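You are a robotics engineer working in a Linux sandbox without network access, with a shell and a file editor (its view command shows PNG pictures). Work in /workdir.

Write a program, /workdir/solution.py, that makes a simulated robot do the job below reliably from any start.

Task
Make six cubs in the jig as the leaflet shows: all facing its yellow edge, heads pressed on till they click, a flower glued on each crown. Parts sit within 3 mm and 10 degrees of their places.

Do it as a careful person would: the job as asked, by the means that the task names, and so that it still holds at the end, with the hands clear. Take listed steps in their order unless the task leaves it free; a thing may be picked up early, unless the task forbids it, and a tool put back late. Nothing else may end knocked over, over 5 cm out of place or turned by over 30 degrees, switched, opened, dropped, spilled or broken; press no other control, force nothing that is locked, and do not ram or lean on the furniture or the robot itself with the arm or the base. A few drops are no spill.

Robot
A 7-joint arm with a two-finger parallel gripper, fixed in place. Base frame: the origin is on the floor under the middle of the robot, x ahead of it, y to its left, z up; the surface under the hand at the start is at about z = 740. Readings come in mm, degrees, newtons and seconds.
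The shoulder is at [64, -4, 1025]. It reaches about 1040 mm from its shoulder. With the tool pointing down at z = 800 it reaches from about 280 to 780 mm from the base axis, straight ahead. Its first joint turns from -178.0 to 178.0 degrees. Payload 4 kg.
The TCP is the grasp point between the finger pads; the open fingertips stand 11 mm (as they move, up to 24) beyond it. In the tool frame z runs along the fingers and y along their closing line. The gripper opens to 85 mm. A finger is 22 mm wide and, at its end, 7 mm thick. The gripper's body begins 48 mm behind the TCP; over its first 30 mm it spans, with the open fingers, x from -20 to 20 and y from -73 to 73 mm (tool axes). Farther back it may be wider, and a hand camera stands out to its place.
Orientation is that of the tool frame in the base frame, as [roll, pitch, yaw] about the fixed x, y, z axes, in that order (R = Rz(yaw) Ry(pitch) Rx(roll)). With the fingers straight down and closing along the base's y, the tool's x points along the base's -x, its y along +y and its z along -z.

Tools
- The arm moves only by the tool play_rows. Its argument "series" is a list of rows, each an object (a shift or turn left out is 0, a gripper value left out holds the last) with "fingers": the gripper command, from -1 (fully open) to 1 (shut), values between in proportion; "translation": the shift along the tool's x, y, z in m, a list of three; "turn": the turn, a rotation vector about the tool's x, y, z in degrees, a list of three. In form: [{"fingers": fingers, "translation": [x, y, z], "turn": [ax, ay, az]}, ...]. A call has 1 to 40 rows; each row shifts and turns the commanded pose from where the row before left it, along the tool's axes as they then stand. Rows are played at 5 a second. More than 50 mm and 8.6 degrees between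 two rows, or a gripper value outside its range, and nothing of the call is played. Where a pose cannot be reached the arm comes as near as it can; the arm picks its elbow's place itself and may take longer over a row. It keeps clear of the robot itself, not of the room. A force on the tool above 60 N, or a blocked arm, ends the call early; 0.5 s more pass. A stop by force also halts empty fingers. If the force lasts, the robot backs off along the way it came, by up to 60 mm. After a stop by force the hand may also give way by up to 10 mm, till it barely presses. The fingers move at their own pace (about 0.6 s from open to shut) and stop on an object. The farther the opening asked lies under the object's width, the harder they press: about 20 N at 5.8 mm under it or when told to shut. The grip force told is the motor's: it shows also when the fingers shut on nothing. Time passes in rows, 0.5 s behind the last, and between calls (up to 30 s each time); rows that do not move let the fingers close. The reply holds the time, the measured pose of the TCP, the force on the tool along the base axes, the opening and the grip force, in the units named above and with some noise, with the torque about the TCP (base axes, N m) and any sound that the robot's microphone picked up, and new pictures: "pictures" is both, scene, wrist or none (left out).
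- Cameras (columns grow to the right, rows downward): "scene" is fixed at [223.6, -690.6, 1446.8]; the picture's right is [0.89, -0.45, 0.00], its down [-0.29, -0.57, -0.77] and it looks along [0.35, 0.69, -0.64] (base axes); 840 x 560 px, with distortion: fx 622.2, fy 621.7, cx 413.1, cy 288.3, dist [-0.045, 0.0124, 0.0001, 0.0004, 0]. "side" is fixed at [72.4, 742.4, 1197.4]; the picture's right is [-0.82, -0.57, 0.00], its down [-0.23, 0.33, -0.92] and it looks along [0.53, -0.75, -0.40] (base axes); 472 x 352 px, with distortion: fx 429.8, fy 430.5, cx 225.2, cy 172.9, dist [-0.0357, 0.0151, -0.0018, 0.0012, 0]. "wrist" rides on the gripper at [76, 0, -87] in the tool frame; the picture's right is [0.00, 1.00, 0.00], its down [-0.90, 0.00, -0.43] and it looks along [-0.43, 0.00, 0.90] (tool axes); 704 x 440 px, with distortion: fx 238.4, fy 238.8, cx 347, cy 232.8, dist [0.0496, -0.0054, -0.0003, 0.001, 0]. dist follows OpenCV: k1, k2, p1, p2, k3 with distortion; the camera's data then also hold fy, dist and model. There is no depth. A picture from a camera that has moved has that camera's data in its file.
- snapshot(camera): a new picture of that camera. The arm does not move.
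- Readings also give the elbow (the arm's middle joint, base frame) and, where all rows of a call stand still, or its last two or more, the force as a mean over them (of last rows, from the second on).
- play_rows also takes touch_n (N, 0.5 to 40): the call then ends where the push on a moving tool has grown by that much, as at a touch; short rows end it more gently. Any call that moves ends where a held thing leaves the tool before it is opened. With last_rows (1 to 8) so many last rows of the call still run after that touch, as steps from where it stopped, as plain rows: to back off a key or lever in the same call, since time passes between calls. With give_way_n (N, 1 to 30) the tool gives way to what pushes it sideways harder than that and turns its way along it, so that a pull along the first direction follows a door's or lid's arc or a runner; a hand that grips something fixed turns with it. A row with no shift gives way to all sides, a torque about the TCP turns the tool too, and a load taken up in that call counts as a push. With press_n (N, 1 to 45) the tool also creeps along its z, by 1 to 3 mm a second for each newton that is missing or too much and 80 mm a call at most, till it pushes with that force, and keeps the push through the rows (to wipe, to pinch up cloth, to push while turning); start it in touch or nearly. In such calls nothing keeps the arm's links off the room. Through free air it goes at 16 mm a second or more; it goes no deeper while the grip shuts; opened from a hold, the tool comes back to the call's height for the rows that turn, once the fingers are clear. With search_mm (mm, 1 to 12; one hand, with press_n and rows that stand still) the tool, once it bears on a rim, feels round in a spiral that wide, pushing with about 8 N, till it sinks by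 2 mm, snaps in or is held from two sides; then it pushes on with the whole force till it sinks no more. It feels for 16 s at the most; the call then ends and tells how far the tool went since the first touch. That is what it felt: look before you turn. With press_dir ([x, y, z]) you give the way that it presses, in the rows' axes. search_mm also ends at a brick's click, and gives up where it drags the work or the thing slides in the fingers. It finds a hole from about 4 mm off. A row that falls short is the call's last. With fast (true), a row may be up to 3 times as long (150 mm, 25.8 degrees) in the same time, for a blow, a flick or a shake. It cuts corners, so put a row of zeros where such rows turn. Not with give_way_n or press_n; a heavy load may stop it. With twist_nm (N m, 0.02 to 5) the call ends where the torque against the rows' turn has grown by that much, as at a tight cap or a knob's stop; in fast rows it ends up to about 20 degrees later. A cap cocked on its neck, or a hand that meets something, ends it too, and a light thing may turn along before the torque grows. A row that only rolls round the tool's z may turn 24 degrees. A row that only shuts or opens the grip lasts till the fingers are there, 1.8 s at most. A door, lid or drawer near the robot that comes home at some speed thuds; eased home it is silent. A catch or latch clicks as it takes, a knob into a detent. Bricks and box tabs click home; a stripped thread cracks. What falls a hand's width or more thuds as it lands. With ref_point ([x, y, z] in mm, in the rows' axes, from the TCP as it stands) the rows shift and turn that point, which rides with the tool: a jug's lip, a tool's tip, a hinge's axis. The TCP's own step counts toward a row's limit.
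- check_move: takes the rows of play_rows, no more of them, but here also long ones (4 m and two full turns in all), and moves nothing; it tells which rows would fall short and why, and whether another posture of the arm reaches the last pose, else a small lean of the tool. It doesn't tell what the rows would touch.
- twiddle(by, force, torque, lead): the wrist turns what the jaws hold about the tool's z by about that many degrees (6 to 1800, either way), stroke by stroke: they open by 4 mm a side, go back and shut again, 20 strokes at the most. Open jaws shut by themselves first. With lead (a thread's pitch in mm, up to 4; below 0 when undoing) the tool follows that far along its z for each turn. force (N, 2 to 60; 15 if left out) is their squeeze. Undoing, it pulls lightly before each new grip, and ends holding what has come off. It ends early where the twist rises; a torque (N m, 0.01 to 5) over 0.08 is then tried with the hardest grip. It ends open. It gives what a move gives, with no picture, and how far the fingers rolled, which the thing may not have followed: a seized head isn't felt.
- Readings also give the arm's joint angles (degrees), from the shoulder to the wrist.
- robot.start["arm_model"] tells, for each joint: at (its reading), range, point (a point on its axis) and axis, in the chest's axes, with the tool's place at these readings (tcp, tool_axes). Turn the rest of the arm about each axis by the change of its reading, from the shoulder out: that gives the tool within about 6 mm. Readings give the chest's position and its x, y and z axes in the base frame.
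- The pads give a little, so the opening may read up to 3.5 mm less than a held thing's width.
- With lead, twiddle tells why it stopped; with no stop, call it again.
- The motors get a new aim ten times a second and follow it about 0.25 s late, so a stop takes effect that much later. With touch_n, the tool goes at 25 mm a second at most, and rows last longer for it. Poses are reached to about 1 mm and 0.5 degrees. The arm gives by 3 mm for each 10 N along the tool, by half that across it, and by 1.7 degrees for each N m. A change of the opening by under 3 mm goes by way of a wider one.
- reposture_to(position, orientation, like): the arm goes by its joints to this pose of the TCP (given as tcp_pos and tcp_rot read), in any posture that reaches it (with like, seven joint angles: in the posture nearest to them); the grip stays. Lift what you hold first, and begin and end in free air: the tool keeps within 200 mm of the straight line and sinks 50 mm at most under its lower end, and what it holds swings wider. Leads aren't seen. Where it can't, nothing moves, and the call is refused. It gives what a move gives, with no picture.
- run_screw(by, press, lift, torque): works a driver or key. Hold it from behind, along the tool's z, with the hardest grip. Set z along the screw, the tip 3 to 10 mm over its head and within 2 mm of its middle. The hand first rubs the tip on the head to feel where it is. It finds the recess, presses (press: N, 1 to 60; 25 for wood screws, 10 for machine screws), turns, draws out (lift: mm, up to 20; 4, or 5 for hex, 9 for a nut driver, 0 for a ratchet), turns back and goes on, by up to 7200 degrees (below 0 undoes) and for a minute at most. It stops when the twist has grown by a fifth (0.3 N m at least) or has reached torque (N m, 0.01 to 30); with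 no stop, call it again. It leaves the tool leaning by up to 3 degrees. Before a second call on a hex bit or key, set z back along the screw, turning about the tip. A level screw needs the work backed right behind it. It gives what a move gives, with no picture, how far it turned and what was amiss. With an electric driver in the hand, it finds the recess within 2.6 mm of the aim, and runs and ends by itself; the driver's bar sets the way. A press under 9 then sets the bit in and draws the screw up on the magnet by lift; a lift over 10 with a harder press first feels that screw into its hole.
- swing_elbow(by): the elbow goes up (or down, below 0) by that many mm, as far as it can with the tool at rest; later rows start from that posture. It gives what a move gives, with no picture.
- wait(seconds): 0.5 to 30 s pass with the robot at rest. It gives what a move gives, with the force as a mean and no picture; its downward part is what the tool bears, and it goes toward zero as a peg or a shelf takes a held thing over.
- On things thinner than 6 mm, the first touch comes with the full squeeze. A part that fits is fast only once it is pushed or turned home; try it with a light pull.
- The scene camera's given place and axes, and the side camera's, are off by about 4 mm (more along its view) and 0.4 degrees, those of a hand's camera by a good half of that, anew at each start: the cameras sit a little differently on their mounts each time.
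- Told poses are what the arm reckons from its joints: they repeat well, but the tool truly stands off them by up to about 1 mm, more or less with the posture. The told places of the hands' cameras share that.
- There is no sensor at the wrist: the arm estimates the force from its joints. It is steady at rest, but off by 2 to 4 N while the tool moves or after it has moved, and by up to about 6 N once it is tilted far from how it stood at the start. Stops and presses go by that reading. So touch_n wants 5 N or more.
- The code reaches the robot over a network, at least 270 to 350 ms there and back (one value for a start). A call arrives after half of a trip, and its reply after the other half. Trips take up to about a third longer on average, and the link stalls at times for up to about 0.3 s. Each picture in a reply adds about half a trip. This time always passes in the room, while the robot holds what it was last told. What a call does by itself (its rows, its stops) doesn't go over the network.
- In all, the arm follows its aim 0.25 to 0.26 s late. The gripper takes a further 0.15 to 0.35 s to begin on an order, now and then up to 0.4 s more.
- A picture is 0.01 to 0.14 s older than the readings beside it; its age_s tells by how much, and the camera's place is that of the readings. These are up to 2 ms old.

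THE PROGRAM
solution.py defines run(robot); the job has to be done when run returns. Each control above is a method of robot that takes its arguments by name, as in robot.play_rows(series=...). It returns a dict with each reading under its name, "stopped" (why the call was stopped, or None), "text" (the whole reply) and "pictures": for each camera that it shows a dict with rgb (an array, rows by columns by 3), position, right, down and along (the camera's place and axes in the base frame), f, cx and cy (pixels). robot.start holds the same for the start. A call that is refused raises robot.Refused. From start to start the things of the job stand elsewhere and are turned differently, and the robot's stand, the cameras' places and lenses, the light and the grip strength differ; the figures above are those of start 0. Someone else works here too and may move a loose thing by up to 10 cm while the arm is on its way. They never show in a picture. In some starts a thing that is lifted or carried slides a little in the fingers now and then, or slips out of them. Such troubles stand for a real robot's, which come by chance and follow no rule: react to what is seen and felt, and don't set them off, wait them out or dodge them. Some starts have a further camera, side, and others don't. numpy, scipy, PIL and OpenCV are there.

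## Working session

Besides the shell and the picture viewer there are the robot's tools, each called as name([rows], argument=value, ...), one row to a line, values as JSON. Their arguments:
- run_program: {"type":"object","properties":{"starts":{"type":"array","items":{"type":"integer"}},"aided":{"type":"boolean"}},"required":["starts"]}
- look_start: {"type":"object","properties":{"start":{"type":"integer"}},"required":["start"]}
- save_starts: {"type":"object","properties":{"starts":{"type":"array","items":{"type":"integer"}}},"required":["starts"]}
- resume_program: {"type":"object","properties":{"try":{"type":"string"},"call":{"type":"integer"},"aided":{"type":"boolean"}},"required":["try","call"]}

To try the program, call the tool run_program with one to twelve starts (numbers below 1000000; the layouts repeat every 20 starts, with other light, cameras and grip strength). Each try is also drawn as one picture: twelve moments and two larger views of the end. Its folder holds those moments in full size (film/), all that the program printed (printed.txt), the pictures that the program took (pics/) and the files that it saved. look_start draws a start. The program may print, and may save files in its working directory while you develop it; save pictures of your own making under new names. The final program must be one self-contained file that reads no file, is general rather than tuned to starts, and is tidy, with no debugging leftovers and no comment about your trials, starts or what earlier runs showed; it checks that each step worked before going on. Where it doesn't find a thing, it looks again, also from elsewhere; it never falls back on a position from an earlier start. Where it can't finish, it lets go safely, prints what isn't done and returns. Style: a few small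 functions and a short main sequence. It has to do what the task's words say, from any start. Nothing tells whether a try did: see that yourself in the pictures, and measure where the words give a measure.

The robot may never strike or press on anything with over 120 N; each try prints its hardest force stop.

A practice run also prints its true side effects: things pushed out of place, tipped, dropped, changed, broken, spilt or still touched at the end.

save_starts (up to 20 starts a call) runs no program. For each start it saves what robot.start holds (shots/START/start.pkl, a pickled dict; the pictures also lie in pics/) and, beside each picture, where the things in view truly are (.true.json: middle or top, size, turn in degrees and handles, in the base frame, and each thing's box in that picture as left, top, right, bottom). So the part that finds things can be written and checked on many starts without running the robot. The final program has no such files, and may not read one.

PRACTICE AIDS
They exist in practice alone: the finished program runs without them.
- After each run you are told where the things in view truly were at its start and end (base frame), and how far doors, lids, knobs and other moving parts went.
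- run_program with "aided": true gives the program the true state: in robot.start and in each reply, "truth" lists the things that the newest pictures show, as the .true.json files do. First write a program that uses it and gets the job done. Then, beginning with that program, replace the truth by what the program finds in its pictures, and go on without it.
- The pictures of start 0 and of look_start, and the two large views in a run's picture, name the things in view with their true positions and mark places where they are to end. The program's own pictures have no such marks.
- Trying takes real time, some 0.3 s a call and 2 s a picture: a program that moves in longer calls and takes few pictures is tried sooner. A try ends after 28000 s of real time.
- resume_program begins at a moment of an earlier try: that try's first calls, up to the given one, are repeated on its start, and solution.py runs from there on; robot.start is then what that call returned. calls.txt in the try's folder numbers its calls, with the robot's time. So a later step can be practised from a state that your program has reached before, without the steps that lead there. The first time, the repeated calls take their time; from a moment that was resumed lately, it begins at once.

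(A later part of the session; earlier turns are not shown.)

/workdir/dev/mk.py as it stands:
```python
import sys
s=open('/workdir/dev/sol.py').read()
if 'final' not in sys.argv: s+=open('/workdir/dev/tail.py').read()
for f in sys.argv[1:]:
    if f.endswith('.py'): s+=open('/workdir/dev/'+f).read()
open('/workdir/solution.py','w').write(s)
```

run_program(starts=[66,79,62,71,65,219], aided=true)

```text
start 66: the program ran to its end; ended at 2445 s after 803 calls; force stops 0; side effects: none; picture: runs/043_start66/film.png
truly, at the start (base frame, mm): large cub body middle [454.0, 52.0, 755.0], turned 165.0 degrees; large flower middle [445.0, 180.0, 744.0], turned 136.0 degrees; large cub body middle [383.0, 387.0, 755.0], turned 148.0 degrees; large flower middle [398.0, 93.0, 744.0], turned -148.0 degrees; large cub body middle [761.0, 322.0, 755.0], turned -168.0 degrees; large flower middle [781.0, 27.0, 744.0], turned 15.0 degrees; large cub body middle [363.0, 197.0, 755.0], turned -129.0 degrees; large flower middle [692.0, -22.0, 748.0], turned 160.0 degrees; large cub body middle [656.0, 255.0, 759.0], turned 50.0 degrees; large flower middle [649.0, 166.0, 744.0], turned -99.0 degrees; large cub body middle [743.0, 374.0, 755.0], turned -67.0 degrees; large flower middle [741.0, 228.0, 744.0], turned -173.0 degrees; large cub head middle [483.0, -356.0, 754.0], turned -81.0 degrees; large cub head middle [665.0, -159.0, 758.0], turned -69.0 degrees; large cub head middle [579.0, -144.0, 758.0], turned -137.0 degrees; large cub head middle [653.0, -225.0, 758.0], turned 83.0 degrees
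truly, at the end (base frame, mm): large cub body middle [605.0, -25.0, 769.0], turned -91.0 degrees; large flower middle [544.0, -24.0, 809.0], turned 125.0 degrees; large cub body middle [543.0, -25.0, 769.0], turned -90.0 degrees; large flower middle [606.0, -24.0, 809.0], turned -161.0 degrees; large cub body middle [543.0, 41.0, 769.0], turned -90.0 degrees; large flower middle [606.0, 40.0, 809.0], turned 57.0 degrees; large cub body middle [543.0, 104.0, 769.0], turned -90.0 degrees; large flower middle [606.0, 103.0, 809.0], turned 125.0 degrees; large cub body middle [605.0, 40.0, 769.0], turned -90.0 degrees; large flower middle [543.0, 103.0, 809.0], turned -91.0 degrees; large cub body middle [606.0, 103.0, 769.0], turned -90.0 degrees; large flower middle [544.0, 41.0, 809.0], turned 56.0 degrees; large cub head middle [542.0, 104.0, 791.0], turned -90.0 degrees; large cub head middle [604.0, -25.0, 791.0], turned -92.0 degrees; large cub head middle [543.0, 41.0, 791.0], turned -90.0 degrees; large cub head middle [605.0, 103.0, 791.0], turned -90.0 degrees

start 79: the program ran to its end; ended at 2181 s after 743 calls; force stops 0; side effects: none; picture: runs/043_start79/film.png
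truly, at the start (base frame, mm): large cub body middle [369.0, 279.0, 755.0], turned -163.0 degrees; large flower middle [652.0, 250.0, 744.0], turned -107.0 degrees; large cub body middle [668.0, 354.0, 759.0], turned -33.0 degrees; large flower middle [648.0, 199.0, 744.0], turned 127.0 degrees; large cub body middle [441.0, 524.0, 755.0], turned -35.0 degrees; large flower middle [735.0, 222.0, 748.0], turned 14.0 degrees; large cub body middle [557.0, 341.0, 759.0], turned -156.0 degrees; large flower middle [654.0, 94.0, 744.0], turned 76.0 degrees; large cub body middle [363.0, 345.0, 755.0], turned -127.0 degrees; large flower middle [737.0, 330.0, 744.0], turned -31.0 degrees; large cub body middle [814.0, 386.0, 755.0], turned -11.0 degrees; large flower middle [785.0, 238.0, 744.0], turned -68.0 degrees; large cub head middle [525.0, -296.0, 754.0], turned 132.0 degrees; large cub head middle [375.0, -22.0, 754.0], turned 12.0 degrees; large cub head middle [563.0, -138.0, 758.0], turned -84.0 degrees; large cub head middle [593.0, -55.0, 758.0], turned 120.0 degrees
truly, at the end (base frame, mm): large cub body middle [543.0, 203.0, 769.0], turned -90.0 degrees; large flower middle [544.0, 203.0, 809.0], turned -89.0 degrees; large cub body middle [606.0, 203.0, 769.0], turned -90.0 degrees; large flower middle [544.0, 140.0, 809.0], turned 126.0 degrees; large cub body middle [605.0, 75.0, 769.0], turned -90.0 degrees; large flower middle [605.0, 140.0, 809.0], turned 54.0 degrees; large cub body middle [543.0, 139.0, 769.0], turned -90.0 degrees; large flower middle [544.0, 76.0, 809.0], turned 54.0 degrees; large cub body middle [543.0, 76.0, 769.0], turned -89.0 degrees; large flower middle [605.0, 76.0, 809.0], turned -17.0 degrees; large cub body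 middle [605.0, 140.0, 769.0], turned -90.0 degrees; large flower middle [605.0, 203.0, 809.0], turned -89.0 degrees; large cub head middle [604.0, 140.0, 791.0], turned -90.0 degrees; large cub head middle [542.0, 203.0, 791.0], turned -90.0 degrees; large cub head middle [604.0, 75.0, 791.0], turned -89.0 degrees; large cub head middle [606.0, 203.0, 791.0], turned -90.0 degrees

start 62: the program ran to its end; ended at 2130 s after 694 calls; force stops 0; side effects: none; picture: runs/043_start62/film.png
truly, at the start (base frame, mm): large cub body middle [716.0, 315.0, 755.0], turned -99.0 degrees; large flower middle [646.0, -29.0, 744.0], turned -81.0 degrees; large cub body middle [487.0, 239.0, 755.0], turned 114.0 degrees; large flower middle [648.0, -84.0, 744.0], turned 145.0 degrees; large cub body middle [604.0, 301.0, 759.0], turned -126.0 degrees; large flower middle [417.0, 7.0, 744.0], turned 56.0 degrees; large cub body middle [433.0, 270.0, 755.0], turned -42.0 degrees; large flower middle [694.0, 29.0, 748.0], turned 90.0 degrees; large cub body middle [481.0, 137.0, 755.0], turned 139.0 degrees; large flower middle [783.0, 58.0, 744.0], turned -175.0 degrees; large cub body middle [725.0, 158.0, 755.0], turned 179.0 degrees; large flower middle [485.0, -90.0, 744.0], turned -51.0 degrees; large cub head middle [420.0, -151.0, 754.0], turned -169.0 degrees; large cub head middle [471.0, -280.0, 754.0], turned -43.0 degrees; large cub head middle [491.0, -460.0, 754.0], turned 0.0 degrees; large cub head middle [608.0, -235.0, 758.0], turned 103.0 degrees
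truly, at the end (base frame, mm): large cub body middle [605.0, 54.0, 769.0], turned -92.0 degrees; large flower middle [606.0, -11.0, 809.0], turned -91.0 degrees; large cub body middle [605.0, -11.0, 769.0], turned -91.0 degrees; large flower middle [606.0, -74.0, 809.0], turned 126.0 degrees; large cub body middle [604.0, -74.0, 769.0], turned -90.0 degrees; large flower middle [544.0, 54.0, 809.0], turned 55.0 degrees; large cub body middle [543.0, -9.0, 769.0], turned -90.0 degrees; large flower middle [544.0, -10.0, 809.0], turned 125.0 degrees; large cub body middle [542.0, -73.0, 769.0], turned -90.0 degrees; large flower middle [606.0, 54.0, 809.0], turned 125.0 degrees; large cub body middle [543.0, 54.0, 769.0], turned -89.0 degrees; large flower middle [544.0, -74.0, 809.0], turned -18.0 degrees; large cub head middle [604.0, -74.0, 791.0], turned -89.0 degrees; large cub head middle [542.0, -9.0, 791.0], turned -90.0 degrees; large cub head middle [604.0, -11.0, 791.0], turned -91.0 degrees; large cub head middle [605.0, 54.0, 791.0], turned -91.0 degrees

start 71: the program ran to its end; ended at 2383 s after 784 calls; force stops 0; side effects: none; picture: runs/043_start71/film.png
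truly, at the start (base frame, mm): large cub body middle [641.0, 330.0, 755.0], turned -86.0 degrees; large flower middle [736.0, 118.0, 744.0], turned 166.0 degrees; large cub body middle [452.0, -44.0, 755.0], turned 58.0 degrees; large flower middle [728.0, -109.0, 748.0], turned -77.0 degrees; large cub body middle [737.0, 212.0, 755.0], turned 58.0 degrees; large flower middle [787.0, -73.0, 744.0], turned 97.0 degrees; large cub body middle [404.0, 136.0, 755.0], turned 90.0 degrees; large cub body middle [468.0, 164.0, 755.0], turned 164.0 degrees; large flower middle [673.0, -229.0, 744.0], turned -105.0 degrees; large cub body middle [495.0, 23.0, 755.0], turned 15.0 degrees; large flower middle [789.0, 70.0, 744.0], turned 84.0 degrees; large cub head middle [672.0, -351.0, 758.0], turned -152.0 degrees; large cub head middle [554.0, -314.0, 758.0], turned -136.0 degrees; large cub head middle [752.0, -453.0, 754.0], turned -120.0 degrees; large cub head middle [383.0, -305.0, 754.0], turned 49.0 degrees; large cub head middle [470.0, -459.0, 754.0], turned -84.0 degrees
truly, at the end (base frame, mm): large cub body middle [605.0, -47.0, 769.0], turned -90.0 degrees; large flower middle [544.0, -110.0, 809.0], turned 127.0 degrees; large cub body middle [605.0, -173.0, 769.0], turned -90.0 degrees; large flower middle [544.0, -174.0, 809.0], turned -91.0 degrees; large cub body middle [605.0, -110.0, 769.0], turned -89.0 degrees; large flower middle [607.0, -174.0, 809.0], turned 124.0 degrees; large cub body middle [543.0, -47.0, 769.0], turned -90.0 degrees; large flower middle [606.0, -47.0, 809.0], turned 55.0 degrees; large cub body middle [543.0, -110.0, 769.0], turned -90.0 degrees; large flower middle [607.0, -110.0, 809.0], turned -19.0 degrees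; large cub body middle [544.0, -174.0, 769.0], turned -89.0 degrees; large flower middle [544.0, -47.0, 809.0], turned -18.0 degrees; large cub head middle [543.0, -174.0, 791.0], turned -90.0 degrees; large cub head middle [542.0, -110.0, 791.0], turned -91.0 degrees; large cub head middle [604.0, -47.0, 791.0], turned -91.0 degrees; large cub head middle [604.0, -110.0, 791.0], turned -89.0 degrees

start 65: the program ran to its end; ended at 2126 s after 682 calls; force stops 0; side effects: none; picture: runs/043_start65/film.png
truly, at the start (base frame, mm): large cub body middle [470.0, 279.0, 755.0], turned -51.0 degrees; large flower middle [791.0, 251.0, 744.0], turned -78.0 degrees; large cub body middle [456.0, 165.0, 755.0], turned -96.0 degrees; large flower middle [650.0, 120.0, 744.0], turned 7.0 degrees; large cub body middle [752.0, 391.0, 755.0], turned -13.0 degrees; large flower middle [511.0, 218.0, 744.0], turned -55.0 degrees; large cub body middle [609.0, 224.0, 755.0], turned 152.0 degrees; large flower middle [658.0, -28.0, 744.0], turned -54.0 degrees; large cub body middle [611.0, 377.0, 759.0], turned 145.0 degrees; large flower middle [720.0, 174.0, 748.0], turned 13.0 degrees; large cub body middle [775.0, 470.0, 755.0], turned 174.0 degrees; large flower middle [687.0, 221.0, 744.0], turned 52.0 degrees; large cub head middle [551.0, -361.0, 754.0], turned 142.0 degrees; large cub head middle [612.0, -192.0, 758.0], turned 17.0 degrees; large cub head middle [547.0, -106.0, 758.0], turned 39.0 degrees; large cub head middle [624.0, -376.0, 754.0], turned -11.0 degrees
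truly, at the end (base frame, mm): large cub body middle [543.0, 154.0, 769.0], turned -90.0 degrees; large flower middle [606.0, 89.0, 809.0], turned -163.0 degrees; large cub body middle [605.0, 154.0, 769.0], turned -90.0 degrees; large flower middle [544.0, 154.0, 809.0], turned -18.0 degrees; large cub body middle [543.0, 90.0, 769.0], turned -91.0 degrees; large flower middle [544.0, 26.0, 809.0], turned -163.0 degrees; large cub body middle [543.0, 26.0, 769.0], turned -89.0 degrees; large flower middle [544.0, 89.0, 809.0], turned -90.0 degrees; large cub body middle [605.0, 26.0, 769.0], turned -90.0 degrees; large flower middle [606.0, 26.0, 809.0], turned -18.0 degrees; large cub body middle [605.0, 89.0, 769.0], turned -90.0 degrees; large flower middle [606.0, 154.0, 809.0], turned 124.0 degrees; large cub head middle [605.0, 154.0, 791.0], turned -90.0 degrees; large cub head middle [604.0, 89.0, 791.0], turned -90.0 degrees; large cub head middle [605.0, 26.0, 791.0], turned -90.0 degrees; large cub head middle [543.0, 154.0, 791.0], turned -89.0 degrees

start 219: the program ran to its end; ended at 2134 s after 697 calls; force stops 0; side effects: none; picture: runs/043_start219/film.png
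truly, at the start (base frame, mm): large cub body middle [369.0, 279.0, 755.0], turned -163.0 degrees; large flower middle [652.0, 250.0, 744.0], turned -107.0 degrees; large cub body middle [668.0, 354.0, 759.0], turned -33.0 degrees; large flower middle [648.0, 199.0, 744.0], turned 127.0 degrees; large cub body middle [441.0, 524.0, 755.0], turned -35.0 degrees; large flower middle [735.0, 222.0, 748.0], turned 14.0 degrees; large cub body middle [557.0, 341.0, 759.0], turned -156.0 degrees; large flower middle [654.0, 94.0, 744.0], turned 76.0 degrees; large cub body middle [363.0, 345.0, 755.0], turned -127.0 degrees; large flower middle [737.0, 330.0, 744.0], turned -31.0 degrees; large cub body middle [814.0, 386.0, 755.0], turned -11.0 degrees; large flower middle [785.0, 238.0, 744.0], turned -68.0 degrees; large cub head middle [525.0, -296.0, 754.0], turned 132.0 degrees; large cub head middle [375.0, -22.0, 754.0], turned 12.0 degrees; large cub head middle [563.0, -138.0, 758.0], turned -84.0 degrees; large cub head middle [593.0, -55.0, 758.0], turned 120.0 degrees
truly, at the end (base frame, mm): large cub body middle [605.0, 75.0, 769.0], turned -89.0 degrees; large flower middle [544.0, 140.0, 809.0], turned -90.0 degrees; large cub body middle [605.0, 139.0, 769.0], turned -90.0 degrees; large flower middle [544.0, 76.0, 809.0], turned 126.0 degrees; large cub body middle [543.0, 139.0, 769.0], turned -91.0 degrees; large flower middle [607.0, 76.0, 809.0], turned -18.0 degrees; large cub body middle [543.0, 203.0, 769.0], turned -91.0 degrees; large flower middle [544.0, 204.0, 809.0], turned 55.0 degrees; large cub body middle [544.0, 77.0, 769.0], turned -90.0 degrees; large flower middle [606.0, 204.0, 809.0], turned -17.0 degrees; large cub body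 middle [605.0, 204.0, 769.0], turned -91.0 degrees; large flower middle [606.0, 140.0, 809.0], turned -18.0 degrees; large cub head middle [542.0, 203.0, 791.0], turned -91.0 degrees; large cub head middle [543.0, 77.0, 791.0], turned -91.0 degrees; large cub head middle [604.0, 75.0, 791.0], turned -89.0 degrees; large cub head middle [605.0, 204.0, 791.0], turned -91.0 degrees
```

```bash
cd /workdir/runs; for s in 66 79 62 71 65 219; do echo "== $s"; grep -E "DROP|SETBACK|LYING|Stopped|fixed on|Trace" 043_start$s/dbg.txt | cut -c1-110 | sed 's/^ *//' | awk '{printf "%s | ", $0} END {print ""}' | cut -c1-1700; done
```

```text
== 66
SETBACK the fingers missed the body | DROP body 0.27 [679.5 292.1 874. ] | SETBACK dropped | DROP body 0.23 [637.  220.5 869.7] | SETBACK dropped | SETBACK the spot is not clear | DROP body 0.37 [670.6 296.9 837.9] | SETBACK dropped | LYING body (array([624. , 232.4, 753.1]), 122, np.float64(0.26)) | DROP head 0.11 [ 400.2 -195.6  879.9] | SETBACK dropped | LYING head (array([ 666.3, -157.9,  759.2]), 0, np.float64(0.41)) | DROP head 0.69 [ 653.2 -224.7  832.6] | SETBACK dropped | LYING head (array([ 411.5, -200.5,  756.3]), 122, np.float64(0.49)) | DROP head 0.34 [ 653.3 -222.3  824.1] | SETBACK dropped | DROP flower 0.23 [714.1 209.8 886.3] | SETBACK dropped | DROP flower 0.58 [650.5 166.9 813.4] | SETBACK dropped | DROP flower 0.25 [752.8  40.3 896.3] | SETBACK dropped | LYING flower (array([716.8,  35.2, 748.2]), 13, np.float64(0.4)) | LYING flower (array([694. , -22.1, 749.3]), 33, np.float64(0.36)) | 
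== 79
DROP body 0.41 [810.7 386.1 837.3] | SETBACK dropped | DROP body 0.21 [756.9 351.2 884.1] | SETBACK dropped | DROP body 0.53 [667.3 354.2 837.5] | SETBACK dropped | DROP head 0.25 [424.  135.8 868.1] | SETBACK dropped | DROP head 0.18 [592.5 -33.8 893.9] | SETBACK dropped | DROP flower 0.11 [423.7 141.6 828.6] | SETBACK dropped | DROP flower 0.18 [737.6 331.6 871.2] | SETBACK dropped | DROP flower 0.78 [786.6 238.2 820.9] | SETBACK dropped | DROP flower 0.23 [424.1 138.4 893.2] | SETBACK dropped | 
== 62
SETBACK the fingers missed the body | DROP body 0.25 [654.  144.4 871. ] | SETBACK dropped | DROP body 0.32 [502.7 189.9 867.6] | SETBACK dropped | LYING body (array([472.3, 229.8, 748.1]), 106, np.float64(0.33)) | DROP body 0.27 [663.  276.1 871.9] | SETBACK dropped | LYING body (array([657.5, 296.6, 759.8]), 72, np.float64(0.32)) | DROP head 0.26 [ 606.6 -191.9  891.9] | SETBACK dropped | DROP flower 0.65 [418.8  99.9 813.1] | SETBACK dropped | LYING flower (array([646.7, -28.3, 746.1]), 20, np.float64(0.47)) | DROP flower 0.36 [ 433.1 -152.5  812.3] | SETBACK dropped | DROP flower 0.62 [784.5  59.3 814.6] | SETBACK dropped | 
== 71
SETBACK the body is no longer where it was | DROP body 0.03 [411.9  34.2 851. ] | SETBACK dropped | DROP head 0.8 [ 430.6 -152.5  826.2] | SETBACK dropped | DROP head 0.07 [ 747.2 -451.7  873.2] | SETBACK dropped | DROP head 0.76 [ 382.4 -304.8  826.6] | SETBACK dropped | LYING head (array([ 779.7, -514.4,  756.8]), 26, np.float64(0.67)) | LYING head (array([ 419.5, -111.7,  754.3]), 176, np.float64(0.64)) | LYING head (array([415.8, -38.1, 756.1]), 59, np.float64(0.52)) | SETBACK a place is out of the arm's reach | DROP head 0.6 [418.3 -93.5 866.1] | SETBACK dropped | LYING head (array([ 402. , -147.3,  754.6]), 179, np.float64(0.54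)) | LYING head (array([447.7,  41. , 756.1]), 53, np.float64(0.55)) | DROP flower 0.69 [ 719.2 -109.1  825.2] | SETBACK dropped | DROP flower 0.53 [734.8 117.9 813.6] | SETBACK dropped | DROP flower 0.49 [789.7  70.7 814.8] | SETBACK dropped | DROP flower 0.34 [687.9 -92.6 895.8] | SETBACK dropped | LYING flower (array([760.1, -16. , 749. ]), 64, np.float64(0.39)) | SETBACK the fingers missed the flower | SETBACK something is in the way round the flower | DROP flower 0.07 [761.6 -18.9 831.2] | SETBACK dropped | 
== 65
DROP body 0.42 [608.1 222.1 836.8] | SETBACK dropped | DROP body 0.13 [748.1 442.4 868.2] | SETBACK dropped | DROP body 0.13 [469.8 279.2 851.9] | SETBACK dropped | LYING body (array([778.6, 438.2, 755.7]), 73, np.float64(0.39)) | DROP body 0.48 [773.5 437.8 823.1] | SETBACK dropped | LYING body (array([778.1, 435.1, 755.9]), 71, np.float64(0.39)) | SETBACK the fingers missed the head | DROP flower 0.89 [651.8 120.2 820.8] | SETBACK dropped | DROP flower 0.62 [788.7 250.7 815.4] | SETBACK dropped | DROP flower 0.01 [791.  250.6 831.7] | SETBACK dropped | SETBACK the bottle does not go into its stand | 
== 219
DROP body 0.13 [784.2 368.  883.5] | SETBACK dropped | DROP body 0.82 [788.3 365.9 847. ] | SETBACK dropped | DROP head 0.99 [ 661.8 -150.6  831. ] | SETBACK dropped | DROP flower 0.19 [654.3  93.2 857.3] | SETBACK dropped | DROP flower 0.31 [737.8 330.9 807. ] | SETBACK dropped | DROP flower 0.03 [785.8 237.4 831.6] | SETBACK dropped | SETBACK stopped in row 8: the held thing left the tool; the commanded pose is now the measured one | LYING flower (array([724.3, 322.8, 750.2]), 80, np.float64(0.48)) | DROP flower 0.32 [724.4 323.9 812.1] | SETBACK dropped | LYING flower (array([724.4, 322.8, 750. ]), 79, np.float64(0.46)) | LYING flower (array([404.8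, 168.6, 744.8]), 179, np.float64(0.68)) | 
```

```bash
cd /workdir/runs; grep -n -B12 -A14 "does not go into its stand" 043_start65/dbg.txt | cut -c1-210; grep -c "does not go into its stand" 0[34]*/dbg.txt | grep -v ":0"
```

```text
1363-    fit take_bottle glue [ 753.3 -116.9  739.9] yaw -12.5 lean 0.0 share 0.40 
1364-539 t1729 feel<take_bottle<dab n6 [ 749.1 -116.1  853.2] [180.  27. 168.] F [ 0. -1.  1.] w 60.4 0.1 q [-28, 52, -37, 78, 53, 37, 139]  
1365-540 t1731 grip<take_bottle<dab n1 [ 747.9 -116.5  853.4] [180.  27. 167.] F [ 0. -1. -1.] w 36.4 9.6 q [-28, 52, -37, 78, 53, 37, 138]  
1366-541 t1733 take_bottle<dab<add_flower n7 [ 748.1 -115.9  943.5] [180.  27. 167.] F [-1. -1.  0.] w 36.4 9.6 q [-30, 47, -43, 72, 47, 48, 146]  
1367-542 t1736 look<dab<add_flower n9 [599.5  26.1 934.5] [180.  27. 167.] F [-1. -0.  2.] w 36.4 9.3 q [-19, 28, -38, 105, 52, 36, 116]  
1368-    fit see_held bottle [602.2  24.8 922.9] yaw -12.3 lean 7.9 share 0.45 
1369-543 t1738 close_in<dab<add_flower n1 [592.2  25.8 902.6] [180.  27. 167.] F [-1. -0.  3.] w 36.4 9.3 q [-16, 30, -34, 109, 58, 31, 109]  
1370-544 t1740 feel<dab<add_flower n6 [592.7  25.9 893.7] [180.  27. 167.] F [-2. -2.  2.] w 36.4 10.0 q [-15, 30, -32, 110, 60, 30, 107] STOP 
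1371-545 t1743 look<return_bottle<dab n10 [ 751.6 -115.4  945.5] [-178.   19.  168.] F [-0. -1.  2.] w 36.4 9.5 q [-25, 51, -42, 59, 43, 62, 153]  
1372-    fit see_held bottle [ 752.9 -117.1  933.5] yaw -12.1 lean 0.3 share 0.44 
1373-546 t1744 return_bottle<dab<add_flower n1 [ 750.5 -114.9  900.4] [-178.   20.  168.] F [-1. -1. -1.] w 36.4 9.4 q [-25, 53, -40, 64, 45, 56, 149]  
1374-547 t1746 feel<return_bottle<dab n5 [ 751.6 -115.   887.4] [-178.   20.  168.] F [-1. -1.  1.] w 36.4 10.3 q [-25, 53, -39, 65, 45, 54, 148] STOP 
1375:  SETBACK the bottle does not go into its stand
1376:547: the bottle does not go into its stand
1377-548 t1747 wait<recover n0 [ 751.6 -114.9  887.5] [-178.   20.  168.] F [-1. -1.  1.] w 36.4 9.1 q [-25, 53, -39, 65, 45, 54, 148]  
1378-549 t1749 look<return_bottle<recover n4 [ 752.  -115.3  945. ] [-178.   20.  168.] F [-1.  0. -1.] w 36.4 9.6 q [-25, 50, -41, 60, 42, 61, 152]  
1379-    fit see_held bottle [ 755.  -116.8  931.6] yaw -12.8 lean 0.8 share 0.45 
1380-550 t1751 return_bottle<recover n1 [ 749.8 -115.9  900.5] [-178.   20.  168.] F [-1.  1. -1.] w 36.4 9.4 q [-25, 52, -39, 66, 45, 54, 149]  
1381-551 t1754 feel<return_bottle<recover n5 [ 750.7 -115.2  855. ] [-178.   21.  168.] F [ 1. -1.  3.] w 36.4 9.8 q [-25, 54, -37, 69, 47, 48, 146]  
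1382-552 t1755 grip<return_bottle<recover n1 [ 749.5 -115.4  854. ] [-178.   21.  168.] F [-1. -2.  2.] w 60.4 0.0 q [-25, 54, -37, 69, 47, 48, 146]  
1383-553 t1757 return_bottle<recover n4 [ 692.6  -95.9 1013.2] [-178.   21.  168.] F [ 1. -2.  1.] w 60.4 0.2 q [-29, 39, -44, 70, 38, 62, 150]  
1384-554 t1758 grip<recover n1 [ 692.6  -95.  1013.1] [-178.   21.  168.] F [-0. -0.  1.] w 66.5 0.0 q [-28, 39, -44, 70, 38, 62, 151]  
1385-555 t1760 recover n3 [ 674.5  -89.4 1063.8] [-178.   21.  168.] F [ 1. -1.  1.] w 66.5 0.1 q [-29, 35, -45, 67, 36, 68, 153]  
1386-556 t1762 straighten<recover n5 [594.4 -79.5 990.2] [-178.   21.  168.] F [ 0. -0.  1.] w 66.5 0.1 q [-37, 28, -47, 94, 37, 50, 144]  
1387-557 t1770 reposture<straighten<recover n0 [594.7 -78.8 990. ] [180.   0.  -7.] F [0. 0. 1.] w 66.5 0.1 q [-8, 34, 0, 69, 0, 76, 1]  
1388-558 t1774 look<examine<find n11 [365.8  77.4 911. ] [-180.  -10.   12.] F [-1.  0.  1.] w 85.2 0.1 q [4, 6, -10, 129, 3, 33, -5]  
1389-    fit fit_upright flower [424.3  89.8 745.8] yaw 47.9 lean 0.0 share 0.79 | true [426.0, 90.0, 744.0] yaw -97 tilt 0 err [-1.7 -0.2  1.8] 1
1390-    fit fit_upright flower [424.3  89.8 745.8] yaw 47.6 lean 0.0 share 0.76 | true [426.0, 90.0, 744.0] yaw -97 tilt 0 err [-1.7 -0.2  1.8] 1
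034_start1021/dbg.txt:1
042_start65/dbg.txt:2
042_start69/dbg.txt:2
043_start65/dbg.txt:2
```

```bash
cd /workdir/dev; python mk.py final; cmp sol.py ../solution.py && echo same; python -c "import ast;ast.parse(open('/workdir/solution.py').read())"
```

```text
same
```

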